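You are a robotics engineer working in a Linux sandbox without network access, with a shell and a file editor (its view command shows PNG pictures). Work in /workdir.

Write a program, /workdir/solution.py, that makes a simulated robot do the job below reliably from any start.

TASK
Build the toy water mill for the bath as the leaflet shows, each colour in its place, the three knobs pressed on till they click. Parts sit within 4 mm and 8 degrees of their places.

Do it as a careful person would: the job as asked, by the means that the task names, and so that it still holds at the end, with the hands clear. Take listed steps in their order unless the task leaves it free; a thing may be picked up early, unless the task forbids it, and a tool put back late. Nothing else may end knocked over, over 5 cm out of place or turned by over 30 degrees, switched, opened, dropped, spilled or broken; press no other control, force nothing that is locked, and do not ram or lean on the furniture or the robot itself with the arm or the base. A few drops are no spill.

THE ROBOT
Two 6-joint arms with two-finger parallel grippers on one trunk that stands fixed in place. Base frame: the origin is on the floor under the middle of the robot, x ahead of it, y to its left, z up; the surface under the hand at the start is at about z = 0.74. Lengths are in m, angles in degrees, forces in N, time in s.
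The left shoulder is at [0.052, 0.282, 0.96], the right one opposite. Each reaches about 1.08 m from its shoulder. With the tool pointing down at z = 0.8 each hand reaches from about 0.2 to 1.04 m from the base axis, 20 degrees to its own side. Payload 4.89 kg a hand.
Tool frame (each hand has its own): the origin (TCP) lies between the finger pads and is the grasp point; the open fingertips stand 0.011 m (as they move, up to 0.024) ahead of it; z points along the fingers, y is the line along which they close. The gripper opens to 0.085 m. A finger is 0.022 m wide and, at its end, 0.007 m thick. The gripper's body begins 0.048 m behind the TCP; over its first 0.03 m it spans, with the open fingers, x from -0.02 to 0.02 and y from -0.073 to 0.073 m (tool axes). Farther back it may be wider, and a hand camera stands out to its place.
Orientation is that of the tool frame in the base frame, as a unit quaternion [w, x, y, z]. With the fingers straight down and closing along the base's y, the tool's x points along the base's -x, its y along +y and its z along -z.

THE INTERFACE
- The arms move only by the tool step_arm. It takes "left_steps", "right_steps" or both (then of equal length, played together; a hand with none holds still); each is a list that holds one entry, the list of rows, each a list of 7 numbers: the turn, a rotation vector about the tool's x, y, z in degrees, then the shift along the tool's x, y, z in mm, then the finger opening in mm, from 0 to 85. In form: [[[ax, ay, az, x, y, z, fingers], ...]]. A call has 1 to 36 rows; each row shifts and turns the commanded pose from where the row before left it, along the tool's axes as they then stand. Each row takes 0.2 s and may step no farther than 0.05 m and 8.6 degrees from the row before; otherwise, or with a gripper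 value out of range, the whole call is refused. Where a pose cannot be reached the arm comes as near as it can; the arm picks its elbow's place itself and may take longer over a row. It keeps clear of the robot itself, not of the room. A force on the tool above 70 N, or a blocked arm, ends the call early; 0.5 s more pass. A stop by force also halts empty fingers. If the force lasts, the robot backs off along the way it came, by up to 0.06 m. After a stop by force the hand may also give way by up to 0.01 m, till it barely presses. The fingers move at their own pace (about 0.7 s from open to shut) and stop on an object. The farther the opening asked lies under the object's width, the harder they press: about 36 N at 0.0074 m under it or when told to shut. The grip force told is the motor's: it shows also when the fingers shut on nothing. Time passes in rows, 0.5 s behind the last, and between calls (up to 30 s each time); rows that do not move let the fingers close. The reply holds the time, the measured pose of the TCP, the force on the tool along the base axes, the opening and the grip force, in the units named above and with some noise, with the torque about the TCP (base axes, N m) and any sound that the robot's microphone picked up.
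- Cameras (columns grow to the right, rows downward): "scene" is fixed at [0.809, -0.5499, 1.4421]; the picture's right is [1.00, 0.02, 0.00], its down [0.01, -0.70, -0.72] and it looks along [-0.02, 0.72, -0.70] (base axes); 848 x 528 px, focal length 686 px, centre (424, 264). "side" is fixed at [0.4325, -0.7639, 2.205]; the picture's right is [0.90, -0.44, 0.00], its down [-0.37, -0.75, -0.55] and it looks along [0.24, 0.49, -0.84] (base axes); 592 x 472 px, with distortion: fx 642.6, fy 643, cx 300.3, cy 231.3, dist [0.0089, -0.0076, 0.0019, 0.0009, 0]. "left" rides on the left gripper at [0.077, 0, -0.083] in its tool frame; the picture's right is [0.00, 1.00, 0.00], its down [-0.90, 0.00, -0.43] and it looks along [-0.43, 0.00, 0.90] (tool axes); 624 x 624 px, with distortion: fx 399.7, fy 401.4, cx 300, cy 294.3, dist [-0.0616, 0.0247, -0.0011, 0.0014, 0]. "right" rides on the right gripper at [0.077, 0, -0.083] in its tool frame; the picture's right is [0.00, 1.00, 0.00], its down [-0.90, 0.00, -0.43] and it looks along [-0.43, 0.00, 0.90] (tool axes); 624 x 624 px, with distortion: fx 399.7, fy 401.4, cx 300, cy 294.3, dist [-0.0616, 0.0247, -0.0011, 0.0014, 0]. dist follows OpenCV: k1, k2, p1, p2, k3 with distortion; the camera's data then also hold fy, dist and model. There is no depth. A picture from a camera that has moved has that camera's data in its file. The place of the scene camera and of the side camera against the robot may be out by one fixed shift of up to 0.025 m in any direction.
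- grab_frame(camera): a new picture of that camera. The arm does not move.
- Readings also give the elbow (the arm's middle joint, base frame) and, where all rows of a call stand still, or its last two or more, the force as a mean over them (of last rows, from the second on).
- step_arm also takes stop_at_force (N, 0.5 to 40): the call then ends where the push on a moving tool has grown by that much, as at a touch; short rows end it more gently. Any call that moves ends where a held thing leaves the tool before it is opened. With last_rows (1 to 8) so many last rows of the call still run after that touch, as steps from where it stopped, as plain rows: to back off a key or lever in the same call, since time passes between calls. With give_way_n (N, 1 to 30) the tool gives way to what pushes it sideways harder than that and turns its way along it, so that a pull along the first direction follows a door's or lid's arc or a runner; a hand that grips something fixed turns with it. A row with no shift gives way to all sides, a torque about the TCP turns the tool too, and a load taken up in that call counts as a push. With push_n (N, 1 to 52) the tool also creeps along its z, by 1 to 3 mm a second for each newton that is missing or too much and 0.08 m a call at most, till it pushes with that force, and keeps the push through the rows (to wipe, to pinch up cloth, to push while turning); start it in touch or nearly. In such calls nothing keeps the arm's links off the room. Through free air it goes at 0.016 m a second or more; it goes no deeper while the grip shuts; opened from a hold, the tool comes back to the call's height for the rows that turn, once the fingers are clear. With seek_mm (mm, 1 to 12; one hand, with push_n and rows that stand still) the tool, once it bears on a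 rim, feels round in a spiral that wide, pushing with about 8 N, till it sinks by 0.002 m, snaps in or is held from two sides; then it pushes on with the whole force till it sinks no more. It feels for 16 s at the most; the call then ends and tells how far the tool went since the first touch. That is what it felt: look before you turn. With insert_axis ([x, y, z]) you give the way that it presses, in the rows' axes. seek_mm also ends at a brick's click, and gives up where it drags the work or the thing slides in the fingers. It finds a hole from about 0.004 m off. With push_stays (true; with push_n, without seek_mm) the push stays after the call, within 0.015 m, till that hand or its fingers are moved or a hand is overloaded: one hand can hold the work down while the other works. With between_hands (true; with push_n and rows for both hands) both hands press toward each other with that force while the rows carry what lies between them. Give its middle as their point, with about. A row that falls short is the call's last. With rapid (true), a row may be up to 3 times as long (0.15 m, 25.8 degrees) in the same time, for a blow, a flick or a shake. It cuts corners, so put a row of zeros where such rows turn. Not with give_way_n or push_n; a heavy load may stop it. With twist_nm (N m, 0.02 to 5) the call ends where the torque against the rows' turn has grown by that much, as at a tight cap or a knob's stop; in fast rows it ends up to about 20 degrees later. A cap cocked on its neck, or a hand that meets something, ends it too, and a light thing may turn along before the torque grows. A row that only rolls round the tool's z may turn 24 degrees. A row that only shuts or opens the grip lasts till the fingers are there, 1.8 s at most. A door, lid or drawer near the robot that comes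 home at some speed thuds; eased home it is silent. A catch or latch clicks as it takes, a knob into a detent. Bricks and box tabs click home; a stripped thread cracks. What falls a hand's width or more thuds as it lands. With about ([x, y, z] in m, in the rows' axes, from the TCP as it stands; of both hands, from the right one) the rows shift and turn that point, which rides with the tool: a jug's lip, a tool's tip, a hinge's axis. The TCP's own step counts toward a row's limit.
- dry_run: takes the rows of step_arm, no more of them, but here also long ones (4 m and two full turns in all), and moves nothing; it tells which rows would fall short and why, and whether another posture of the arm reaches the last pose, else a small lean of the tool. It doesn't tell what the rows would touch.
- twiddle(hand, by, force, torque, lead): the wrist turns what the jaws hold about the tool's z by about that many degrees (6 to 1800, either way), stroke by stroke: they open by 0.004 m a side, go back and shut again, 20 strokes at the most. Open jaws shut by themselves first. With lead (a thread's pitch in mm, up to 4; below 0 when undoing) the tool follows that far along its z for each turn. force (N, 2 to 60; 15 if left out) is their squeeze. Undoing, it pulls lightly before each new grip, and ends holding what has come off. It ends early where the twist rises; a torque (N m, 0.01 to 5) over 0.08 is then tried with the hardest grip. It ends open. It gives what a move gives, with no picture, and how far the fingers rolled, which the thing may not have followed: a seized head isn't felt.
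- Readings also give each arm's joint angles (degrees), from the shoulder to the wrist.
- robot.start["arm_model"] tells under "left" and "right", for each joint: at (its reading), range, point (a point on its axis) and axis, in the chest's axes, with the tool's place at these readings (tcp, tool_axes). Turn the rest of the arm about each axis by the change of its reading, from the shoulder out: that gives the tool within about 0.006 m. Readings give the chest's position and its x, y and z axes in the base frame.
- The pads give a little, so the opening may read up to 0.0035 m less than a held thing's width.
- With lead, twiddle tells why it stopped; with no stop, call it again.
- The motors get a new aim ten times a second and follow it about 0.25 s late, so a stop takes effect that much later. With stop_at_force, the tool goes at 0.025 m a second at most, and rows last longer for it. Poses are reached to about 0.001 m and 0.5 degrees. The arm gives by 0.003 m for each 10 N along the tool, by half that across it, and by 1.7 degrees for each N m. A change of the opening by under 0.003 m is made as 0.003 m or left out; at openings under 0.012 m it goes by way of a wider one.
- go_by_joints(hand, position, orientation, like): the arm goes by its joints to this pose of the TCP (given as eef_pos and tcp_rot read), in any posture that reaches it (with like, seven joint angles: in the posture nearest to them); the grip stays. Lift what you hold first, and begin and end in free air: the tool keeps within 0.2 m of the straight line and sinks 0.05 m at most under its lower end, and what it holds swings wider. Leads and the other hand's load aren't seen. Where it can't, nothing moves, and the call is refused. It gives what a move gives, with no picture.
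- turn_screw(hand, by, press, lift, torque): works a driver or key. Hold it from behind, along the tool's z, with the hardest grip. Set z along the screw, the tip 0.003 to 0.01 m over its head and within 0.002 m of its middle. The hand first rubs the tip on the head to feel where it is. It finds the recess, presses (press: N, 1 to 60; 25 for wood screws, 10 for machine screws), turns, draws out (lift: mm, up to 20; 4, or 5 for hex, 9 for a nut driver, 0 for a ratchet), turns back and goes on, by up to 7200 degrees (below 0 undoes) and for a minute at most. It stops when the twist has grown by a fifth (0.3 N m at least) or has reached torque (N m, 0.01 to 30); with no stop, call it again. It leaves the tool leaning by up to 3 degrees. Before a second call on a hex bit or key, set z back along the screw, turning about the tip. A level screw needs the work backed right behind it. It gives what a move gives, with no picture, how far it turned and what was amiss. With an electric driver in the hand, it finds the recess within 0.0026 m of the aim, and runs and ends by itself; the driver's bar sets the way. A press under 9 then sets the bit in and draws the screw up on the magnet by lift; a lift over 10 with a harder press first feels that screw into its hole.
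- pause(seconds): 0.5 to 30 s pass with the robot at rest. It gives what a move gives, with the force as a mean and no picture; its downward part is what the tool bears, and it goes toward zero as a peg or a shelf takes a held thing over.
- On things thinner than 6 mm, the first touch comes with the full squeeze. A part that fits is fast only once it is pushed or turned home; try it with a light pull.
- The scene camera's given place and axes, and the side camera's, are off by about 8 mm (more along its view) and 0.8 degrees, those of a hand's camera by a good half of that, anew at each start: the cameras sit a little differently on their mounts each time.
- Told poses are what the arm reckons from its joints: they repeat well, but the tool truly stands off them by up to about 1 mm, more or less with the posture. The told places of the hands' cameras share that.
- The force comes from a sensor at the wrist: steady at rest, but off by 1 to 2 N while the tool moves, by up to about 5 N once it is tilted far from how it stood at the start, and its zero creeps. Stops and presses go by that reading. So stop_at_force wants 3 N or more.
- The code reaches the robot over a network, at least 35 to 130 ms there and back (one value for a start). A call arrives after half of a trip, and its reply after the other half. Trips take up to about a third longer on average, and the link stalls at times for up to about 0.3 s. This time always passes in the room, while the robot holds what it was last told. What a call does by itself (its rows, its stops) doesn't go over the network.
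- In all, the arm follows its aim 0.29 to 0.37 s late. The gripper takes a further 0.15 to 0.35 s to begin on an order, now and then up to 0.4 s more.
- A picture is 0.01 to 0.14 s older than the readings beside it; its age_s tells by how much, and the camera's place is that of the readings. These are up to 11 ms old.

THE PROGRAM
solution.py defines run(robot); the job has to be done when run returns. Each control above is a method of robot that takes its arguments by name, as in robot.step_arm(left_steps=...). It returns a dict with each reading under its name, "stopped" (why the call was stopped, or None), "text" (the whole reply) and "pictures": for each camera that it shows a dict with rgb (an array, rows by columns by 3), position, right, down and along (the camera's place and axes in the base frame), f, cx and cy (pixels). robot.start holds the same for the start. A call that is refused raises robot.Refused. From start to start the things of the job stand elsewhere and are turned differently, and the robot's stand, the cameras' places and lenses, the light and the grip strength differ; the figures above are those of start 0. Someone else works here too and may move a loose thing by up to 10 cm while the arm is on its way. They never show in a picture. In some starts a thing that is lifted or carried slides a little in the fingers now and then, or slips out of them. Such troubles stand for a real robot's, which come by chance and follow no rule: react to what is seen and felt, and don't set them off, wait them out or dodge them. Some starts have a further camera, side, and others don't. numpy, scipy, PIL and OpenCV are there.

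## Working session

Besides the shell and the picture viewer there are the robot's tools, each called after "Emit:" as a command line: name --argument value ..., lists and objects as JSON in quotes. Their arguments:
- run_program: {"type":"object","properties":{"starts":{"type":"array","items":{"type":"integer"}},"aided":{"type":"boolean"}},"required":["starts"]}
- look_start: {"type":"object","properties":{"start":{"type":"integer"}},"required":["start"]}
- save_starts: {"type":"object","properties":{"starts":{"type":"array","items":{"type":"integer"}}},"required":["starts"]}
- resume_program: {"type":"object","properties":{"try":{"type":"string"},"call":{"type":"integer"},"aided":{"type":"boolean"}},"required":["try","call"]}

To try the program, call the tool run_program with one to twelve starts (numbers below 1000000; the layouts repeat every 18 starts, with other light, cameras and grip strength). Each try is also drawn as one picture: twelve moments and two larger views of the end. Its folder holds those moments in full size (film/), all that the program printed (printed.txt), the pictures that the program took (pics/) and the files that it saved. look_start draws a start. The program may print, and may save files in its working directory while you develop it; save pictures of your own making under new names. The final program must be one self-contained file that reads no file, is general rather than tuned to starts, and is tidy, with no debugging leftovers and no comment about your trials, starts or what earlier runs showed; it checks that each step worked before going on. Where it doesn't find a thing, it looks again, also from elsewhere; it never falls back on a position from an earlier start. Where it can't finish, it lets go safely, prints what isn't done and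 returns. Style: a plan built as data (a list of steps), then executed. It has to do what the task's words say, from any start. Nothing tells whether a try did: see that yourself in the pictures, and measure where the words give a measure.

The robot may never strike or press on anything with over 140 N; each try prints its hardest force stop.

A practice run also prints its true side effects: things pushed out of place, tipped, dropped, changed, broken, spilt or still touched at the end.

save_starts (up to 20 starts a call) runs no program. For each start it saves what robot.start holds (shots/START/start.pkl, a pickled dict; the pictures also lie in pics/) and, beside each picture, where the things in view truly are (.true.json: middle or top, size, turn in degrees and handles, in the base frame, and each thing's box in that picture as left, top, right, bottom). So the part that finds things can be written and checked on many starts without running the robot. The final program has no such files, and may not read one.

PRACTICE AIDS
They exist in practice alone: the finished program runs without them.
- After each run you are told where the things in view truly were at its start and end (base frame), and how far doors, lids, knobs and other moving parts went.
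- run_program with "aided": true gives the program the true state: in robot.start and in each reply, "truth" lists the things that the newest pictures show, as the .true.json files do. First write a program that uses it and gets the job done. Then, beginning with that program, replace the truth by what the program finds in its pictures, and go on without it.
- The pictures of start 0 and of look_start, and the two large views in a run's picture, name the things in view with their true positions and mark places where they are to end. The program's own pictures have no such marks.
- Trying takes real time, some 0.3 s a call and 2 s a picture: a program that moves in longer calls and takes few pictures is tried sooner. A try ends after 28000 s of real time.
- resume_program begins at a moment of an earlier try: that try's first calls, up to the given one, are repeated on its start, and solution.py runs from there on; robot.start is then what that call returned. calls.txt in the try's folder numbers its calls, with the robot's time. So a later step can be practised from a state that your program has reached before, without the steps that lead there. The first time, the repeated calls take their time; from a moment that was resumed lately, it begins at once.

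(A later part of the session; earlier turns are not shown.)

```bash
cd /workdir; cat src/70_job.py
```

```text
# ---------------------------------------------------------------------------------------------
# What is known of the parts.
# ---------------------------------------------------------------------------------------------

# How far a pose may be off, as three shifts and three turns: of a part that has stayed where it was, of one at its
# place in the mill, of one about to be gripped, and of one that lies steady or has slid in the fingers (tool axes).
UNMOVED, SEATED = (0.8, 0.8, 0.3, 0.1, 0.1, 0.5), (1.5, 1.5, 1.5, 1.5, 1.5, 1.5)
BETWEEN_FINGERS = (1.5, 1.5, 0.4, 0.1, 0.1, 1.5)
STEADY, SLID = (0.7, 0.3, 0.7, 0.5, 0.7, 0.5), (1.5, 0.3, 2, 0.5, 4, 0.5)


class World:
    """The parts, loose or built in, and their poses; a lost part has none."""

    def __init__(self):
        self.leaflet, self.base = Part("leaflet"), Part("base")
        self.loose = [Part(kind) for kind in KINDS for step in PLAN if step.kind == kind]
        self.built = {"base": self.base}

    @property
    def known(self):
        return [part for part in [self.leaflet, *self.built.values(), *self.loose] if part.pose is not None]

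    @property
    def lost(self):
        return [part for part in self.loose if part.pose is None]

    def terrain(self, without=None, floor=TRAVEL_FLOOR):
        return Terrain([part for part in self.known if part is not without], floor)

    def neighbours(self, part, place):
        """The loose parts that may be in a hand's way at this part or at its place, the nearest first."""
        near = KDTree(np.vstack([part.points(4), Part(part.kind, place).points(4)])[:, :2])
        gaps = {other: np.min(near.query(points[:, :2])[0] - 0.6 * (points[:, 2] - TABLE))
                for other in self.loose if other is not part and other.pose is not None for points in [other.points(4)]}
        return sorted((other for other in gaps if gaps[other] < 15), key=gaps.get)

    def follow(self, part, views):
        """Updates a part's pose from the pictures; tells whether it is still about there."""
        fit = fit_part(part, part.settled(part.pose), views, self.known, ON_TABLE, (14, 7, 3, 2.5))
        there = confirmed(part, fit, views, self.known)
        if there:
            part.pose = fit.pose
        return there

    def find_base(self, views):
        fit = find(self.base, views, self.known)
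        if fit is None:
            raise Mishap("the base isn't seen")
        self.base.pose = max(fit.pose, turned_round(self.base, fit.pose), key=partial(buoy_peg_relief, views))

    def fit_base(self, pose, views):
        """The base's fit near a pose, with all that stands on it; None unless the pictures pin it down there."""
        for _ in range(3):
            change = pose @ inverse(self.base.pose)
            others = [Part(part.kind, change @ part.pose) if part in self.built.values() else part
                      for part in self.known if part is not self.base]
            fit = fit_part(self.base, pose, views, others, ON_TABLE, (14, 7, 3, 2.5))
            if mismatch(self.base.shape, fit.pose, pose) < 2:
                return fit if fit.spread[:2].max() < 1 and confirmed(self.base, fit, views, others) else None
            pose = self.base.laid(fit.pose)
        return None

    def base_guesses(self, views):
        """Where the base may have been moved to, going by it and by the bridges that stand on it."""
        beside = [part for part in self.known if part not in self.built.values()]
        for name in self.built.keys() & {"base", "long bridge", "short bridge"}:
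            deck, (x, y, z) = self.built[name], PLACES[name]
            for pose in lying_guesses(deck, views, beside, shift(z=z)):
                pose = pose if pose[:, 0] @ self.base.pose[:, 0] > 0 else turned_round(deck, pose)
                yield pose @ shift(-x, -y, -z)

    def follow_base(self, views):
        """Updates the pose of the base and of all that stands on it, and looks for it if it has been moved."""
        base, old = self.base, self.base.laid(self.base.pose)
        fit = fit_part(base, old, views, self.known, UNMOVED, (6, 3, 2.5))
        if fit.support < 0.7:
            fits = filter(None, (self.fit_base(pose, views) for pose in [old, *self.base_guesses(views)]))
            elsewhere = max(fits, key=lambda fit: fit.count, default=None)
            if elsewhere and elsewhere.count > 1.3 * fit.count and elsewhere.support > 1.2 * fit.support:
                fit = elsewhere
            elif not self.mill_shows(views):
                raise Mishap("the mill isn't where it was")
        change = fit.pose @ inverse(base.pose)
        for part in self.built.values():
            part.pose = change @ part.pose

    def mill_shows(self, views):
        """Whether the pictures show as much of the mill's outlines as they should."""
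        fits = [fit_part(part, part.pose, views, self.known, UNMOVED, (4, 2.5)) for part in self.built.values()]
        return sum(fit.count for fit in fits) + 6 > 0.35 * sum(fit.expected for fit in fits)

    def search(self, part, views, fallen):
        """Looks for a part in the pictures; tells whether it was found."""
        hints = [self.place_of(step) for step in PLAN if step.kind == part.kind and self.is_open(step)]
        if part.pose is not None:
            hints, part.pose = [part.pose], None
        fit = find(part, views, self.known, fallen, hints)
        part.pose = fit and fit.pose
        return fit is not None

    def is_open(self, step):
        return step.name not in self.built and self.is_borne(step)

    def is_borne(self, step):
        return all(name in self.built for name in step.on)

    def place_of(self, step, views=()):
        """Where the step's part belongs, going by the parts that take it as the pictures show them."""
        place = self.base.pose @ shift(*step.place)
        spots, offsets = [], []
        for name in step.on:
            support = self.built[name]
            nominal = self.base.pose @ shift(*PLACES[name])
            spot = apply(nominal, (0, 0, support.mesh.high[2])) if support.shape.turned else place[:3, 3]
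            if views and support is not self.base:
                freedom = 1, 1, 0.2, 0.3, 0.3, 0.3
                support.pose = fit_part(support, support.pose, views, self.known, freedom, (6, 3, 2.5)).pose
            twin = min(support.pose @ support.shape.twins, key=lambda pose: norm((pose - nominal)[:3, :3].ravel()))
            spots.append(spot)
            offsets.append((apply(twin @ inverse(nominal), spot) - spot) * [1, 1, 0])
        centre, offset = np.mean(spots, 0), np.mean(offsets, 0)
        levers = (spots - centre) * [1, 1, 0]
        yaw = np.degrees(np.cross(levers, offsets)[:, 2].sum() / (np.sum(levers ** 2) + 1))
        return moved(place, np.r_[offset, yaw * Z], centre)

    def seen_in_place(self, step, views):
        """Whether the pictures show the step's part at its place."""
        part, place = self.built[step.name], self.place_of(step)
        axis, spins = np.array(part.shape.axis), range(0, 90, 15) if part.shape.spins else [0]
        freedom = SEATED + 10 * part.shape.spins * np.r_[0, 0, 0, axis]
        fits = [fit_part(part, place @ turn(axis, spin), views, self.known, freedom, (8, 4, 2.5), place[:3, :3])
                for spin in spins]
        fit = max(fits, key=lambda fit: fit.support * fit.count)
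        there = fit.support > 0.45 if fit.expected >= 15 else coverage(part, fit.pose, views, self.known) > 0.6
        there = there and Part(part.kind, fit.pose).is_at(place)
        if there:
            part.pose = fit.pose
        return there

    def build_in(self, step, part):
        self.loose.remove(part)
        self.built[step.name] = part

    def take_back(self, step):
        part = self.built.pop(step.name)
        self.loose.append(part)
        part.pose = None


# ---------------------------------------------------------------------------------------------
# The job.
# ---------------------------------------------------------------------------------------------

def stance(x, y, z, yaw=0, lean=0):
    return shift(x, y, z) @ turn(Z, yaw) @ turn(Y, -lean) @ DOWN


# Tool poses and finger openings from which the hands' cameras see the kit, and then the table's far corners.
LOOKOUTS = {"left": [(stance(710, 170, 990), 85), (stance(810, 190, 1020, -25, 22), 45),
                     (stance(810, 390, 1020, 25, 22), 85), (stance(700, 430, 990), 45)],
            "right": [(stance(700, -130, 990), 85), (stance(810, -150, 1020, -15, 22), 45),
                      (stance(800, -30, 1020, 30, 22), 85)]}
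FAR_LOOKOUTS = {"left": [(stance(720, 620, 1000), 85), (stance(830, 560, 1010, 30, 25), 45),
                         (stance(900, 380, 1000, -90, 10), 85)],
                "right": [(stance(700, -400, 1000), 85), (stance(840, -340, 1010, -20, 25), 45),
                          (stance(900, -90, 1000, 90, 10), 85)]}
PARKING = {"left": stance(520, 500, 1040), "right": stance(520, -480, 1040)}
ATTEMPTS, REGRASPS = 10, 4
# Where to aim, from a part's place, on each try to lower it home.
NUDGES = [(0, 0), (0, 0), (1.5, 0), (-1.5, 0), (0, 1.5), (0, -1.5)]
HARDEST_PRESS = 52.0


@dataclass
class Hold:
    """A part in a hand: its pose in the tool frame, where it was taken, and whether the camera shows it so."""
    arm: Arm
    part: Part
    grip: Grip
    pose: np.ndarray
    origin: np.ndarray
    seen: bool = True

    def tool_for(self, pose):
        return pose @ inverse(self.pose)


def centred(pose, grip):
    """A part's pose in the tool frame once the pads have closed on it."""
    middle, across = apply(pose, grip.middle), pose[:3, :3] @ grip.across
    square = step_between(np.eye(4), swing(across, Y))[3:]
    return moved(pose, np.r_[0, -middle[1], 0, square], middle)


class Builder:
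    """Carries out the steps of the plan."""

    def __init__(self, robot):
        self.arms, self.world = [Arm(robot, side) for side in LOOKOUTS], World()
        self.troubles = Mishap, robot.Refused
        self.hold, self.calibrated, self.clicked = None, set(), set()
        self.failed_tools, self.failures = [], Counter()

    # Moving

    def held_by(self, arm):
        return self.hold if self.hold and self.hold.arm is arm else None

    def cargo(self, arm, opening):
        """Points on the hand and on what it holds, in the tool frame."""
        points, hold = hand_points(round(opening)), self.held_by(arm)
        return np.vstack([points, apply(hold.pose, hold.part.mesh.surface(6)[0])]) if hold else points

    def terrain(self, arm):
        """What the hand has to keep clear of. It goes low only with a part, and only if all others are in sight."""
        low = self.held_by(arm) and self.world.lost == [self.hold.part]
        return self.world.terrain(floor=CARRY_FLOOR if low else TRAVEL_FLOOR)

    def go(self, arm, waypoints, **options):
        """A move that has to come to its end."""
        arrived = arm.move(waypoints, **options)
        self.check_hold(arm)
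        if not arrived:
            raise Mishap(f"the {arm.side} hand was stopped on its way")

    def check_hold(self, arm):
        hold = self.held_by(arm)
        if hold and arm.width < arm.opening + 1.2:
            self.hold = None
            raise Mishap(f"the {hold.part.kind} slipped out of the fingers")

    def travel(self, arm, goal, opening=None):
        """Takes the hand through free air to as near over the goal as that allows, the other one out of its way."""
        for other in self.arms:
            if other is not arm:
                self.park(other)
        self.fly(arm, goal, opening)

    def park(self, arm):
        if norm((arm.aim - PARKING[arm.side])[:3, 3]) > 5:
            self.fly(arm, PARKING[arm.side], None)

    def fly(self, arm, goal, opening):
        self.lift(arm)
        terrain, cargo = self.terrain(arm), self.cargo(arm, max(arm.width, opening or 0))
        way = route(arm, terrain.clear_of(goal, cargo), terrain, cargo, low=bool(self.held_by(arm)))
        self.go(arm, way, stride=32, opening=opening)
        arm.trust_readings()

    def lift(self, arm):
        rise = self.terrain(arm).travel_rise(apply(arm.aim, self.cargo(arm, arm.width)))
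        if rise > 5:
            self.go(arm, [raised(arm.aim, rise * share) for share in (0.03, 0.08, 0.16, 0.3, 0.5, 0.75, 1)])

    def descend(self, arm, tool):
        """Squares the hand up over a pose and brings it straight down there, minding any touch."""
        over = raised(tool, max(arm.aim[2, 3] - tool[2, 3] - 5, 0))
        arrived = arm.move([over, tool], stop_at_force=6)
        self.check_hold(arm)
        if not arrived and arm.pose[2, 3] > tool[2, 3] + 2:
            self.failed_tools.append(tool)
            raise Mishap(f"the {arm.side} hand met something on its way down")
        if not arrived:
            self.go(arm, [raised(tool, arm.pose[2, 3] + 0.7 - tool[2, 3])])

    def feel_down(self, arm, tool):
        """Lowers the hand slowly till it touches, or to a little under the pose; gives how far over it that is."""
        arm.move([raised(tool, -2)], stride=1.5, stop_at_force=5)
        self.check_hold(arm)
        return arm.pose[2, 3] - tool[2, 3]

    # Seeing

    def look(self, arm):
        """A picture from the hand, which also updates how a part lies in its fingers."""
        view, hold = arm.look(), self.held_by(arm)
        if hold:
            view.carried = Part(hold.part.kind, view.tool @ hold.pose)
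            self.follow_held(view)
        return view

    def look_from(self, lookouts):
        """Takes pictures from the lookouts that can be reached."""
        views = []
        for arm in self.arms:
            for pose, opening in lookouts[arm.side]:
                with suppress(Mishap):
                    self.travel(arm, pose, opening)
                    views.append(self.look(arm))
        return views

    def calibrate(self, views):
        """Calibrates the cameras that still need it; tells whether both are now good."""
        for arm in self.arms:
            own = [view for view in views if view.arm is arm]
            if own and arm not in self.calibrated:
                balance_colours(arm, own)
                if calibrate_mount(arm, own) > 0.6:
                    self.calibrated.add(arm)
        return len(self.calibrated) == len(self.arms)

    def inspect(self, point):
        """Close, slanting pictures of a point from three sides."""
        arms, views = self.arms if point[1] > -40 else self.arms[::-1], []
        for yaws in ((0,), (115, 80, 50), (-115, -80, -50)):
            for yaw, arm, lean in itertools.product(yaws, arms, (25, 12, 0)):
                pose = stance(*point, yaw, lean) @ shift(2 * (25 - lean), 0, -120)
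                if arm.reaches(self.world.terrain().clear_of(pose, hand_points(85))):
                    with suppress(Mishap):
                        self.travel(arm, pose, 85)
                        views.append(self.look(arm))
                        break
        return views

    def survey(self):
        """Looks over the table with both hands, and finds anew whatever isn't where it was."""
        world, views = self.world, self.look_from(LOOKOUTS)
        if not self.calibrate(views):
            views += self.look_from(FAR_LOOKOUTS)
        if not self.calibrate(views):
            raise Mishap("a hand's camera doesn't show its fingers clearly")
        if world.leaflet.pose is None:
            world.leaflet.pose = find_leaflet(world.leaflet, views)
        first = world.base.pose is None
        if first:
            world.find_base(views)
        world.follow_base(views)
        self.verify([step for step in PLAN if step.name in world.built], views)
        for part in world.loose:
            if part.pose is not None and not world.follow(part, views):
                part.pose = None
        if first:
            for part in world.lost:
                world.search(part, views, fallen=False)
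        for part in world.lost:
            self.track_down(part, views)
        if world.lost:
            views += self.look_from(FAR_LOOKOUTS) + self.inspect(world.base.middle)
        for part in world.lost:
            self.track_down(part, views)

    def verify(self, steps, views):
        """Takes back the steps whose parts aren't seen at their places, neither in these pictures nor from close by."""
        world = self.world
        for step in steps:
            if not world.is_borne(step) or not (world.seen_in_place(step, views) or world.seen_in_place(
                    step, self.inspect(world.built[step.name].middle))):
                world.take_back(step)
                self.clicked.discard(step.name)

    def track_down(self, part, views):
        """Finds a part that may have fallen, and looks at it closely to see how it lies."""
        world = self.world
        if not world.search(part, views, fallen=True):
            return
        close = self.inspect(part.middle)
        if close and world.search(part, close, fallen=True):
            if part.shape is KNOB:
                part.pose = turned_by_hole(part, part.pose, close)
                part.pose = fit_part(part, part.pose, close, world.known, (3, 3, 3, 4, 4, 4)).pose
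            part.pose = part.settled(part.pose)

    def follow_held(self, view):
        """Checks how the part lies in the fingers: as it did, or slid down."""
        part, others = view.carried, self.world.known

        def refit(drop, freedom):
            return fit_part(part, raised(part.pose, -drop), [view], others, freedom, (7, 3.5, 2.5), view.tool[:3, :3])

        steady = refit(0, STEADY)
        slid = max((refit(drop, SLID) for drop in (0, 3, 6, 9, 13)), key=lambda fit: fit.count)
        fit = slid if slid.count > 1.12 * steady.count + 3 and slid.support > steady.support + 0.05 else steady
        if fit.support > 0.38:
            part.pose, self.hold.pose = fit.pose, inverse(view.tool) @ fit.pose
        self.hold.seen = fit.support > 0.38 or coverage(part, part.pose, [view], others) > 0.8

    # Handling

    def planner(self, part):
        part.pose = part.settled(part.pose)
        return Planner(self.arms, part, self.world.terrain(part), self.failed_tools)

    def take(self, part, carry):
        """Grasps a loose part."""
        world, arm, grasp, width = self.world, carry.arm, carry.grasp, carry.grasp.grip.width
        planned = part.pose = part.pose @ carry.start_twin
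        self.travel(arm, planned @ grasp.tool, width + 2 * TAKE_GAP)
        if not world.follow(part, [self.look(arm)]) or mismatch(part.shape, part.pose, planned) > 8:
            part.pose = None
            raise Mishap(f"the {part.kind} isn't where it was")
        self.descend(arm, part.settled(part.pose) @ grasp.tool)
        view = self.look(arm)
        fit, part.pose = fit_part(part, part.settled(part.pose), [view], world.known, BETWEEN_FINGERS), None
        if fit.support < 0.3 and fit.expected > 20:
            raise Mishap(f"the {part.kind} isn't between the fingers")
        arm.grip(width - 6.5)
        if abs(arm.width - width) > 3.5:
            self.failed_tools.append(arm.pose)
            arm.grip(width + 2 * TAKE_GAP)
            raise Mishap(f"the fingers missed the {part.kind}")
        self.hold = Hold(arm, part, grasp.grip, centred(inverse(view.tool) @ fit.pose, grasp.grip), fit.pose)

    def release(self):
        hold, self.hold = self.hold, None
        hold.part.pose = hold.arm.pose @ hold.pose
        hold.arm.grip(hold.grip.width + 2 * RELEASE_GAP)

    def put_down(self, pose):
        """Sets the held part on the table."""
        hold, arm = self.hold, self.hold.arm
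        self.travel(arm, hold.tool_for(pose))
        self.look(arm)
        self.descend(arm, raised(hold.tool_for(pose), 9))
        self.feel_down(arm, hold.tool_for(pose))
        self.release()
        self.lift(arm)

    def transfer(self, part, carry):
        """Takes a part to a stopover."""
        self.take(part, carry)
        self.put_down(carry.stop.release @ carry.end_twin)
        part.pose = carry.stop.rest

    def shove(self, part):
        """Pushes a part along with shut fingertips, after which it has to be found anew."""
        shove = self.planner(part).best_shove()
        if shove:
            arm, end = shove.arm, shift(*shove.way) @ shove.start
            self.travel(arm, shove.start, 0)
            self.descend(arm, shove.start)
            self.failed_tools.append(shove.start)
            arm.move([end], stride=3, stop_at_force=8)
            self.go(arm, [shift(*-shove.way / 10) @ arm.aim])
            self.lift(arm)
        part.pose = None

    def make_way(self, part, place):
        """Sets aside a part that hems this one or its place in; if there is none, shoves this one."""
        for other in self.world.neighbours(part, place):
            carry = self.planner(other).aside()
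            if carry:
                self.transfer(other, carry)
                return
        self.shove(part)

    def hover(self, arm, goal, opening=None):
        """Brings the hand over a pose that depends on where the mill stands, and gives its picture from there."""
        for _ in range(3):
            tool = goal()
            self.travel(arm, tool, opening)
            view = self.look(arm)
            self.world.follow_base([view])
            if norm((goal() - tool)[:3, 3]) < 12:
                return view
        raise Mishap("the mill doesn't stay where it is")

    def insert(self, step, twin):
        """Brings the held part to its place and lowers it till it sits."""
        world, hold, arm = self.world, self.hold, self.hold.arm

        def goal(*views):
            return hold.tool_for(world.place_of(step, views) @ twin)

        overview = self.hover(arm, goal)
        tool = goal(overview)
        depth = world.terrain().overlaps(apply(world.place_of(step), hold.part.mesh.surface(2)[0]), 4)[0]
        for nudge in NUDGES:
            self.descend(arm, raised(tool, depth + 10))
            arm.trust_readings()
            views = [overview, self.look(arm)]
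            world.follow_base(views[1:])
            before, tool = tool, goal(*views)
            if not hold.seen or norm((tool - before)[:2, 3]) > 10:
                raise Mishap(f"the {step.name} isn't seen over its place")
            aimed = shift(*nudge) @ tool
            self.go(arm, [raised(aimed, depth + 4)], stride=4)
            short = self.feel_down(arm, aimed)
            if short < (4.5 if step.clicks else 2.5):
                return
            self.go(arm, [raised(arm.aim, depth + 10 - short)], stride=6)
        raise Mishap(f"the {step.name} doesn't go into its place")

    def press(self, step):
        """Presses a knob down with shut fingertips till it clicks."""
        world, knob = self.world, self.world.built[step.name]
        knob.pose = world.place_of(step)
        arm, tip = pressing_stance(self.arms, knob, world.terrain(knob))
        self.hover(arm, lambda: knob.pose @ tip, 0)
        for nudge in NUDGES[1:]:
            if self.bear_down(arm, shift(*nudge) @ knob.pose @ tip):
                self.clicked.add(step.name)
                return
        raise Mishap(f"the {step.name} didn't click")

    def bear_down(self, arm, tool):
        """Touches down at a pose, pushes harder and harder, and lets up; tells whether a click was heard."""
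        clicks = arm.clicks
        self.descend(arm, raised(tool, 7))
        self.feel_down(arm, tool)
        touch = arm.aim
        for depth in range(5, 45, 5):
            if arm.clicks > clicks or arm.force[2] > HARDEST_PRESS:
                break
            arm.move([raised(touch, -depth)], stride=2.5)
        self.go(arm, [raised(touch, 8)], stride=5)
        return arm.clicks > clicks

    def free_hand(self):
        """Sets down what the hand still holds, if it can be where it was taken, to be looked at anew."""
        hold, terrain = self.hold, self.world.terrain()
        part, spots = hold.part, free_spots(terrain, hold.part.mesh.radius, 4)
        middle = apply(hold.origin, part.mesh.middle)
        for pose in [hold.origin] + [part.laid(shift(*spot - middle) @ hold.origin) for spot in spots]:
            if self.hold and terrain.overlaps(apply(pose, part.mesh.surface(4)[0]), 0)[0] < 5:
                with suppress(Mishap):
                    self.put_down(pose)
        part.pose = None
        if self.hold:
            raise Mishap(f"there is no room to set the {part.kind} down")

    # The steps

    def choose(self, step):
        """The loose part to use for a step: the one that lies nearest to its place."""
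        place = self.world.place_of(step)
        parts = [part for part in self.world.loose if part.kind == step.kind and part.pose is not None]
        if not parts:
            raise Mishap(f"no {step.kind} is found")
        return min(parts, key=lambda part: norm(part.middle - place[:3, 3]))

    def add(self, step):
        """Takes a part to its place, by way of the table if one grasp won't do, and lets it go there."""
        world, part = self.world, self.choose(step)
        for _ in range(REGRASPS):
            place = world.place_of(step)
            if part.is_at(place):
                world.build_in(step, part)
                return
            end = Stop(place, place)
            carry = self.planner(part).first_leg(end)
            if not carry:
                self.make_way(part, place)
                raise Mishap(f"the {part.kind} couldn't be grasped as it lay")
            if carry.stop is end:
                break
            self.transfer(part, carry)
        else:
            raise Mishap(f"the {part.kind} can't be turned the right way")
        self.take(part, carry)
        clicks = carry.arm.clicks
        try:
            self.insert(step, carry.end_twin)
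        except Mishap:
            if self.hold:
                self.failed_tools.append(self.hold.tool_for(place @ carry.end_twin))
            raise
        self.release()
        world.build_in(step, part)
        if carry.arm.clicks > clicks:
            self.clicked.add(step.name)
        self.check(step, carry.arm)

    def check(self, step, arm):
        """Makes sure that a part is at its place now that the hand has left it."""
        self.lift(arm)
        views = [self.look(arm)]
        self.world.follow_base(views)
        self.verify([step], views)
        if step.name not in self.world.built:
            raise Mishap(f"the {step.name} isn't seen at its place")

    def is_done(self, step):
        return step.name in self.world.built and (not step.clicks or step.name in self.clicked)

    def perform(self, step):
        if step.name not in self.world.built:
            self.add(step)
        if not self.is_done(step):
            self.press(step)

    def next_step(self):
        """The first step that isn't done; None if there is none, or if it has failed too often."""
        step = next((step for step in PLAN if not self.is_done(step)), None)
        return step if self.failures[step] < ATTEMPTS else None

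    def build(self):
        """Works through the plan. After any trouble, and at the end, it looks everything over."""
        in_doubt = True
        while self.next_step():
            try:
                if self.hold:
                    self.free_hand()
                if in_doubt:
                    self.survey()
                in_doubt = False
                self.perform(self.next_step())
                if not self.next_step():
                    in_doubt = True
                    self.verify(PLAN, self.inspect(self.world.built["long bridge"].middle))
            except self.troubles as trouble:
                print(f"Trouble: {trouble}")
                self.failures[self.next_step()] += 1
                in_doubt = True

    def let_go(self):
        """Lowers what the hand still holds till it rests on something, and opens the fingers."""
        arm = self.hold.arm
        arm.move([raised(arm.aim, TABLE - arm.aim[2, 3])], stop_at_force=5)
        self.release()

    def finish(self):
        for action in (self.free_hand, self.let_go):
            with suppress(*self.troubles):
                if self.hold:
                    action()
        for arm in self.arms:
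            with suppress(*self.troubles):
                self.park(arm)


def run(robot):
    builder = Builder(robot)
    try:
        builder.build()
    finally:
        builder.finish()
    missing = [step.name for step in PLAN if not builder.is_done(step)]
    print("Not done: " + ", ".join(missing) if missing else "The water mill is built.")
```

```bash
cd /workdir; cat src/50_arm.py src/60_planning.py
```

```text
# ---------------------------------------------------------------------------------------------
# An arm: its reach and its moves.
# ---------------------------------------------------------------------------------------------

class Chain:
    """An arm's kinematics, for many postures at once."""
    JOINTS = [0, 1, 3, 4, 5, 6]
    ELBOW, PITCH, ROLL = 2, 4, 5

    def __init__(self, start, side):
        model = start["arm_model"][side]
        chest = np.eye(4)
        chest[:3, :3], chest[:3, 3] = np.transpose(start["chest axes"]), 1000 * np.array(start["chest position"])
        self.angles, self.ranges, points, axes = (np.array(model[key], float)[self.JOINTS]
                                                  for key in ("at", "range", "point", "axis"))
        self.points, self.axes = apply(chest, 1000 * points), unit(axes @ chest[:3, :3].T)
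        self.tcp = apply(chest, 1000 * np.array(model["tcp"]))
        self.tool_axes = chest[:3, :3] @ np.transpose(model["tool_axes"])

    def forward(self, angles):
        """The TCP, the tool's axes, and each joint's point and axis."""
        spin, offset = np.tile(np.eye(3), (len(angles), 1, 1)), np.zeros((len(angles), 3))
        points, axes = [], []
        for point, axis, change in zip(self.points, self.axes, np.radians(angles - self.angles).T):
            points.append(spin @ point + offset)
            axes.append(spin @ axis)
            cross = np.cross(np.eye(3), axis)
            sine, cosine = np.sin(change)[:, None, None], np.cos(change)[:, None, None]
            spin = spin @ (np.eye(3) + sine * cross + (1 - cosine) * (cross @ cross))
            offset = points[-1] - spin @ point
        return spin @ self.tcp + offset, spin @ self.tool_axes, np.stack(points, 1), np.stack(axes, 1)

    def solve(self, poses):
        """The joint angles for tool poses, and which poses are in easy reach."""
        lever = 300.0
        angles, active = np.tile(self.angles, (len(poses), 1)), np.arange(len(poses))
        for _ in range(22):
            tcp, tool_axes, points, axes = self.forward(angles[active])
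            twist = Rotation.from_matrix(poses[active, :3, :3] @ tool_axes.transpose(0, 2, 1)).as_rotvec()
            error = np.c_[poses[active, :3, 3] - tcp, lever * twist]
            rates = np.concatenate([np.cross(axes, tcp[:, None] - points), lever * axes], -1)
            change = np.linalg.solve(rates @ rates.transpose(0, 2, 1) + 50 * np.eye(6), rates @ error[..., None])
            angles[active] += np.clip(np.degrees(change[..., 0]), -25, 25)
            angles[:, self.ELBOW] = np.maximum(angles[:, self.ELBOW], 8)
            active = active[norm(error) > 0.5]
            if not len(active):
                break
        easy = np.all((angles > self.ranges[:, 0] + 12) & (angles < self.ranges[:, 1] - 8), 1)
        easy &= np.abs(angles[:, self.PITCH] - 90) < 62
        easy[active] = False
        return angles, easy

    def wrist(self, angles):
        """Points along the middle of the forearm and the wrist."""
        elbow, forearm_end, wrist = self.forward(angles)[2].transpose(1, 0, 2)[2:5]
        return np.stack([(elbow + forearm_end) / 2, forearm_end, wrist], 1)


def path(start, waypoints, stride, arc=8):
    """Poses at most a stride and an arc apart along straight legs; the wrist never winds round its far side."""
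    poses = []
    for end in waypoints:
        first, last = (step_between(DOWN, pose) for pose in (start, end))
        count = int(np.ceil(max(norm(last[:3] - first[:3]) / stride, norm(last[3:] - first[3:]) / arc) - 1e-3))
        poses += [moved(DOWN, first + (last - first) * k / count) for k in range(1, count + 1)]
        start = end
    return np.array(poses or [start])


class Arm:
    """One arm with its hand and camera. The aim is the pose last commanded."""

    def __init__(self, robot, side):
        self.robot, self.side, self.chain = robot, side, Chain(robot.start, side)
        self.mount, self.gain = NOMINAL_MOUNT, np.ones(3, np.float32)
        self.clicks = 0
        self.read(robot.start)
        self.aim, self.opening = self.pose, 85.0

    def read(self, reply):
        w, *vector = reply[f"{self.side}_tcp_rot"]
        self.pose = shift(*1000 * np.array(reply[f"{self.side}_eef_pos"]))
        self.pose[:3, :3] = Rotation.from_quat([*vector, w]).as_matrix()
        self.width = 1000 * reply[f"{self.side}_grip_width"]
        self.force = np.array(reply.get(f"{self.side}_mean force") or reply[f"{self.side}_wrist_force"])
        self.stopped = reply["stopped"]
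        self.listen(reply)

    def listen(self, reply):
        self.clicks += "snap" in reply["text"] or "click" in reply["text"]

    def move(self, waypoints, stride=35.0, opening=None, **options):
        """Goes through the waypoints and tells whether it came to their end."""
        self.opening = self.opening if opening is None else float(np.clip(opening, 0, 85))
        poses = path(self.aim, waypoints, stride)
        for first in range(0, len(poses), 33):
            leg = [self.aim, *poses[first:first + 33]]
            rows = [self.row(inverse(before) @ after) for before, after in zip(leg, leg[1:])]
            rows += [self.row(np.eye(4))] * 2 * (first + 33 >= len(poses))
            self.read(self.robot.step_arm(**{f"{self.side}_steps": [rows]}, **options))
            self.aim = leg[-1]
            miss = step_between(self.aim, self.pose)
            if self.stopped or norm(miss[:3]) > 42 or norm(miss[3:]) > 5:
                self.aim = nearest_on(leg, self.pose)
                return False
        return True

    def row(self, step):
        step = step_between(np.eye(4), step)
        return [*step[3:].tolist(), *step[:3].tolist(), self.opening]

    def reaches(self, pose):
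        return self.chain.solve(pose[None])[1][0]

    def grip(self, opening):
        self.opening = float(np.clip(opening, 0, 85))
        self.read(self.robot.step_arm(**{f"{self.side}_steps": [[self.row(np.eye(4))]]}))

    def trust_readings(self):
        """In free air the tool stands about where it was sent, so a lasting difference is the aim's fault."""
        miss = step_between(self.aim, self.pose)
        self.aim = moved(self.aim, miss * ramp(np.abs(miss), -1.5, 2))

    def look(self):
        reply = self.robot.grab_frame(camera=self.side)
        self.listen(reply)
        picture = reply["pictures"][self.side]
        axes = np.transpose([picture["right"], picture["down"], picture["along"]])
        tool = self.pose.copy()
        tool[:3, :3] = Rotation.from_matrix(axes @ NOMINAL_MOUNT[:3, :3].T).as_matrix()
        return View(picture, tool, self, self.width)


def nearest_on(poses, pose):
    """The pose on a path that lies nearest to the given one."""
    fine = np.array([poses[0], *path(poses[0], poses, 0.25, 0.25)])
    turns_off = norm((fine[:, :3, :3] - pose[:3, :3]).reshape(-1, 9))
    return fine[np.argmin(norm(fine[:, :3, 3] - pose[:3, 3]) + 30 * turns_off)]


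# ---------------------------------------------------------------------------------------------
# Planning grasps and ways. Every part is approached and left straight from above.
# ---------------------------------------------------------------------------------------------

# An empty hand travels over the tallest loose part, wherever that is; a part is carried low, lest it fall far.
TRAVEL_FLOOR, CARRY_FLOOR = TABLE + 118, TABLE + 22
# The middle of the table's handiest area, and how near to the table's front edge a part may be brought.
HANDY, FRONT_LIMIT = np.array([760, 30, TABLE]), 630.0
TAKE_GAP, RELEASE_GAP, CLEARANCE = 6.0, 4.0, 1.2
# How far the fingertips may reach past the middle of a grip.
BITES = (16, 12, 9, 7, 5.5, 4, 2.5, 1, 0)


class Mishap(Exception):
    """Something didn't go as planned."""


class Terrain:
    """The tops of parts, as obstacles for whatever comes from above, and the least height for travel."""
    CORNER, CELLS, CELL = np.array([200.0, -800.0], np.float32), (550, 800), 2.0

    def __init__(self, parts, floor=TRAVEL_FLOOR):
        self.tops, self.floor = {0: np.zeros(self.CELLS, np.float32)}, floor
        for part in parts:
            points = part.points(1.4)
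            np.maximum.at(self.tops[0].ravel(), self.cells(points), np.float32(points[:, 2]))

    def cells(self, points):
        rows, columns = (np.clip(np.int32((points[..., k] - self.CORNER[k]) / self.CELL + 0.5), 0, self.CELLS[k] - 1)
                         for k in (0, 1))
        return rows * self.CELLS[1] + columns

    def top(self, cells, margin):
        if margin not in self.tops:
            size = 2 * round(margin / self.CELL) + 1
            form = cv2.MORPH_ELLIPSE if margin < 30 else cv2.MORPH_RECT
            self.tops[margin] = cv2.dilate(self.tops[0], cv2.getStructuringElement(form, (size, size)))
        return self.tops[margin].ravel()[cells]

    def overlaps(self, points, *margins):
        """How far each set of points has to rise to stand over all that lies within each margin of it."""
        cells = self.cells(points)
        return [(self.top(cells, margin) - points[..., 2]).max(-1) for margin in margins]

    def travel_rise(self, points):
        """How far each set of points has to rise to travel; below zero if it could go lower."""
        return np.maximum(self.overlaps(points, 20)[0] + 20, self.floor - points[..., 2].min(-1))

    def clear_of(self, pose, points):
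        """The tool pose, raised till these points on the tool can travel."""
        return raised(pose, max(self.travel_rise(apply(pose, points)), 0))

    def meets_arm(self, arm, angles):
        return self.overlaps(arm.chain.wrist(angles), 70)[0] > -70


@dataclass(frozen=True, eq=False)
class Grasp:
    """The tool's pose in a part's frame, for one of its grips."""
    grip: Grip
    tool: np.ndarray
    bite: float


@lru_cache(maxsize=None)
def grasps_of(shape):
    return [Grasp(grip, shift(*grip.middle) @ swing(Y, np.array(grip.across)) @ turn(Y, lean)
                  @ shift(z=bite - tip_reach(grip.width)), bite)
            for grip in shape.grips for lean in np.arange(-180, 180, 7.5) for bite in BITES]


def stance_costs(arm, part, tools, width, gap, terrain):
    """How awkward each tool pose is, with the fingers round the part; inf where it can't be taken up."""
    opening = round(width + 2 * gap)
    hand = hand_points(opening) + Z * (tip_reach(width) - tip_reach(opening))
    costs = np.full(len(tools), np.inf)
    upright = (tools[:, 2, 2] < -0.54) & (np.abs(tools[:, 2, 1]) < 0.35)
    unwound = np.einsum("nij,ij->n", tools[:, :3, :3], DOWN[:3, :3]) > -0.85
    live = np.flatnonzero(upright & unwound)
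    live = live[apply_each(tools[live], hand[ConvexHull(hand).vertices])[..., 2].min(1) > TABLE + CLEARANCE]
    points = apply_each(tools[live], hand)
    touching, *near = (overlap > -CLEARANCE for overlap in terrain.overlaps(points, 2, 4, 6, 10, 16))
    free = ~touching & (Terrain([part]).overlaps(points, 0)[0] < -CLEARANCE)
    live, points, near = live[free], points[free], np.array(near)[:, free]
    if not len(live):
        return costs
    rise = np.maximum(terrain.travel_rise(points), terrain.travel_rise(part.points(8))) + 15
    (low, easy), (high, easy_high) = arm.chain.solve(tools[live]), arm.chain.solve(raised(tools[live], rise))
    elbow, roll = np.minimum(low, high)[:, Chain.ELBOW], low[:, Chain.ROLL]
    lean = np.degrees(np.arcsin(-tools[live, 2, 0]))
    cost = np.array([1.5, 0.6, 0.3, 0.15]) @ near + ((lean - 5) / 25) ** 2 + (roll / 100) ** 2
    cost += (np.maximum(35 - elbow, 0) / 14) ** 2 + np.abs(np.degrees(tools[live, 2, 1])) / 2.5
    costs[live] = np.where(easy & easy_high & ~terrain.meets_arm(arm, low), cost, np.inf)
    return costs


def fingertip_stances(leans):
    """Tool poses, all round and at these leans, with the shut fingertips at the origin; and the lean of each."""
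    tips = [spin @ turn(Y, -lean) @ DOWN @ shift(z=-tip_reach(0)) for lean in leans for spin in turns(Z, 24)]
    return np.array(tips), np.repeat(leans, 24)


def pressing_stance(arms, knob, terrain):
    """An arm, and the tool's pose in the knob's frame at which its shut fingertips touch the knob's top."""
    tips, leans = fingertip_stances(range(0, 25, 4))
    tips = raised(tips, knob.mesh.high[2])
    costs = np.array([stance_costs(arm, knob, raised(knob.pose @ tips, 8), 0, 0, terrain) for arm in arms])
    costs += (leans / 6) ** 2
    if np.isinf(costs.min()):
        raise Mishap(f"no hand reaches the {knob.kind}'s top")
    side, k = np.unravel_index(costs.argmin(), costs.shape)
    return arms[side], tips[k]


@dataclass(eq=False)
class Stop:
    """Where a part is let go, and the pose at which it then comes to rest."""
    release: np.ndarray
    rest: np.ndarray
    effort: float = 0.0


@dataclass
class Carry:
    """A way to take a part from a pose to a stop with one grasp. The twins turn it at both ends."""
    cost: float
    arm: Arm = None
    grasp: Grasp = None
    start_twin: np.ndarray = None
    end_twin: np.ndarray = None
    stop: Stop = None


@dataclass
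class Shove:
    """A push with shut fingertips: the tool's pose at its start, and the way that it goes."""
    cost: float
    arm: Arm = None
    start: np.ndarray = None
    way: np.ndarray = None


def cheapest(options):
    """The option that costs least; None if none is feasible."""
    return min((option for option in options if option and np.isfinite(option.cost)), key=lambda option: option.cost,
               default=None)


def tipped(shape, rest, other):
    """Poses, tipped on the table from one rest toward another, from which the part drops back into the first."""
    corners = shape.mesh.hull.points[shape.mesh.hull.vertices]
    toward = max(shape.twins[:, :3, :3] @ other[2, :3] @ rest[:3, :3].T, key=lambda up: up[2])
    axis, poses = np.cross(toward, Z), []
    for degrees in range(5, 85, 5):
        pose = turn(unit(axis), degrees) @ rest
        lowest = min(corners, key=lambda corner: corner @ pose[2, :3])
        poses.append(shift(*apply(rest, lowest) * [1, 1, 0] - apply(pose, lowest)) @ pose)
    heights = [apply(pose, shape.mesh.mass_centre)[2] for pose in poses]
    safe = int(np.argmax(heights)) - 3
    return [poses[safe], poses[safe // 2]] if norm(axis) > 0.3 and safe > 1 else []


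def remoteness(spots):
    return norm((spots - HANDY) * [2, 1, 0])


def free_spots(terrain, room, count):
    """Places on the table, well apart, with this much room around them; the handiest first."""
    spots = np.mgrid[660:880:15, -260:520:15, TABLE:TABLE + 1].reshape(3, -1).T
    cramped = sum(terrain.top(terrain.cells(spots), round(room + margin)) > 0 for margin in (12, 25, 40, 55, 90))
    chosen = []
    for k in np.argsort(remoteness(spots) + 90 * cramped):
        if cramped[k] < 5 and len(chosen) < count and all(norm(spots[k] - spot) > 100 for spot in chosen):
            chosen.append(spots[k])
    return chosen


class Planner:
    """Finds how to carry one part among the others, shunning the tool poses that have failed before."""

    def __init__(self, arms, part, terrain, failed):
        self.arms, self.part, self.terrain, self.failed, self.known = arms, part, terrain, failed, {}
        self.tumbled = (part.pose @ part.shape.twins)[:, 2, 2].max() < 0.98
        self.spots = free_spots(terrain, part.mesh.radius, 3)

    def tool_costs(self, arm, pose, tools, width, gap):
        costs = stance_costs(arm, Part(self.part.kind, pose), tools, width, gap, self.terrain)
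        for failed in self.failed:
            near = norm(tools[:, :3, 3] - failed[:3, 3]) < 30
            costs += 8 * near * ramp(norm((tools - failed)[:, :3, :3].reshape(-1, 9)), 1.2, 0.2)
        return costs

    def stances(self, arm, pose, gap):
        """For each grasp, the least cost of holding the part at this pose, and the twin that gives it."""
        key, shape = (arm.side, pose.tobytes(), gap), self.part.shape
            costs = []
            for grip, grasps in itertools.groupby(grasps_of(shape), lambda grasp: grasp.grip):
                tools = (pose @ shape.twins @ np.array([grasp.tool for grasp in grasps])[:, None]).reshape(-1, 4, 4)
                costs.append(self.tool_costs(arm, pose, tools, grip.width, gap).reshape(-1, len(shape.twins)))
            costs = np.vstack(costs)
            self.known[key] = costs.min(1), shape.twins[costs.argmin(1)]

    def carry(self, start, stop, into_mill=False):
        """The best single grasp from a pose to a stop."""
        grasps, options = grasps_of(self.part.shape), [Carry(np.inf)]
        tools = np.array([grasp.tool for grasp in grasps])
        shallow = np.array([4 / (1 + grasp.bite / 2) for grasp in grasps])
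        for arm in self.arms:
            take, start_twins = self.stances(arm, start, TAKE_GAP)
            if np.isfinite(take.min()):
                leave, end_twins = self.stances(arm, stop.release, RELEASE_GAP if into_mill else TAKE_GAP)
                slanting = (stop.release @ end_twins @ tools)[:, 2, 2] > -0.78
                costs = take + leave + shallow + stop.effort + 10 * into_mill * slanting
                k = costs.argmin()
                options.append(Carry(costs[k], arm, grasps[k], start_twins[k], end_twins[k], stop))
        return min(options, key=lambda carry: carry.cost)

    def stopovers(self, spot, yaw):
        """Ways to set the part down at a spot, to be grasped anew: upright or, if it has tumbled, in any way."""
        shape, stops = self.part.shape, []
        rests = shape.rests if self.tumbled else shape.rests[:1]
        for k, rest in enumerate(rests):
            leaning = [pose for other in rests[k + 1:] for pose in tipped(shape, rest, other)]
            for spin in (0, 90, 180, 270, 45, 225):
                there = shift(*spot) @ turn(Z, yaw + spin)
                if spin == 0 or not (shape.turned and abs(rest[2, 2]) > 0.99):
                    resting = there @ rest
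                    stops.append(Stop(resting, resting, 3))
                stops += [Stop(there @ pose, resting, 4 + angle(pose[2, :3], rest[2, :3]) / 12) for pose in leaning]
        return stops

    def first_leg(self, end):
        """The carry to begin with: to the end, or to a stopover from which the end is easier to reach; or None."""
        start = self.part.pose
        if all(np.isinf(self.stances(arm, start, TAKE_GAP)[0].min()) for arm in self.arms):
            return None
        best = self.carry(start, end, into_mill=True)
        cost = best.cost
        for spot in self.spots:
            if cost < (25 if best.stop is not end else 12):
                break
            stops = self.stopovers(spot, heading(end.rest[:, 0]))
            rests = {id(stop.rest): stop.rest for stop in stops}
            onward = {key: self.carry(rest, end, into_mill=True).cost for key, rest in rests.items()}
            for key in 2 * [*rests] if self.tumbled else ():
                ways = [self.carry(rests[key], stop).cost + onward[id(stop.rest)] for stop in stops]
                onward[key] = min(onward[key], *ways)
            for stop in stops:
                first = self.carry(start, stop)
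                if first.cost + onward[id(stop.rest)] < cost:
                    best, cost = first, first.cost + onward[id(stop.rest)]
        return cheapest([best])

    def aside(self):
        """The best carry to a free spot, or None."""
        start = self.part.pose
        stops = [stop for spot in self.spots for stop in self.stopovers(spot, heading(start[:, 0]))]
        return cheapest(self.carry(start, stop) for stop in stops)

    def pushes(self):
        """Pushes as (cost, way, height): they slide the part into the open or, if it is there, topple it."""
        points, pose, middle = self.part.points(3), self.part.pose, self.part.middle
        low, high = points[:, 2].min(), points[:, 2].max()
        tangled, hemmed_in = self.terrain.overlaps(points, 0, 25)
        for direction in level(circle(1, 16), 0):
            way = 60 * direction
            swept = points + np.linspace(0, way, 7)[1:, None]
            if self.terrain.overlaps(swept, 0)[0].max() > max(tangled, 0) + 2:
                continue
            if direction[0] < 0 and swept[..., 0].min() < FRONT_LIMIT:
                continue
            crowding = sum(overlap > 0 for overlap in self.terrain.overlaps(swept[-1], 4, 12, 25, 40))
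            if self.tumbled and hemmed_in < 0 and remoteness(middle) < 330:
                stoutness = np.ptp(points @ direction) / (high - low)
                yield crowding + 6 * stoutness + 4 * (1 + direction @ pose[:3, 2]), way, high - 6
            else:
                for height in np.linspace(low + 2.5, high - 5, 4):
                    yield 3 * crowding + remoteness(middle + way) / 12 + (height - low) / 6, way, height

    def shoves(self, cost, way, height):
        """For each arm, the best stance for a push through the part's centre of mass."""
        pose, direction = self.part.pose, unit(way)
        centre, points = apply(pose, self.part.mesh.mass_centre), self.part.points(3)
        ahead, aside = np.array([direction, np.cross(Z, direction)]) @ (points - centre).T
        met = ahead[(np.abs(aside) < 14) & (points[:, 2] > height + 2)]
        if not len(met):
            return
        tips, leans = fingertip_stances((0, 20, 35, 50))
        start = shift(*(centre + (met.min() - 18) * direction)[:2], height)
        tools = raised(start @ tips, PAD_HALF_WIDTH * np.sin(np.radians(leans)))
        for arm in self.arms:
            stages = [shift(*gone) for gone in np.linspace(0, way, 5)]
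            costs = np.max([self.tool_costs(arm, stage @ pose, stage @ tools, 0, 0) for stage in stages], 0)
            yield Shove(cost + costs.min() / 2, arm, tools[costs.argmin()], way)

    def best_shove(self):
        best = None
        for push in sorted(self.pushes(), key=lambda push: push[0]):
            if not best or push[0] < best.cost:
                best = cheapest([best, *self.shoves(*push)])
        return best


def mileage(poses):
    """How far along a way each of its poses lies, counting turns too."""
    shifts = norm(np.diff(poses[:, :3, 3], axis=0))
    spins = norm(np.diff(poses[:, :3, :3], axis=0).reshape(-1, 9))
    return np.r_[0, np.cumsum(np.maximum(shifts, 150 * spins))]


def route(arm, goal, terrain, cargo, low):
    """A way from the arm's aim to a goal, clear for these points on the tool; if low, it hugs the terrain."""
    for back in (0, 80, 170):
        poses = np.array([arm.aim, *path(arm.aim, [shift(-back) @ arm.aim, shift(-back) @ goal, goal], 6, 2)])
        rises = terrain.travel_rise(apply_each(poses, cargo))
        rises[[0, -1]] = np.maximum(rises[[0, -1]], 0)
        heights = poses[:, 2, 3] + (rises if low else np.maximum(rises, 0))
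        heights = np.minimum(np.maximum.accumulate(heights), np.maximum.accumulate(heights[::-1])[::-1])
        along = mileage(raised(poses, -poses[:, 2, 3]))
        poses[:, 2, 3] = (heights - 2 * np.abs(along - along[:, None])).max(1)
        angles, easy = arm.chain.solve(poses)
        if easy[6:].all() and not terrain.meets_arm(arm, angles)[6:].any():
            _, kept = np.unique(mileage(poses) // 22, return_index=True)
            return [*poses[kept], poses[-1], goal]
    raise Mishap("no free way was found")
```

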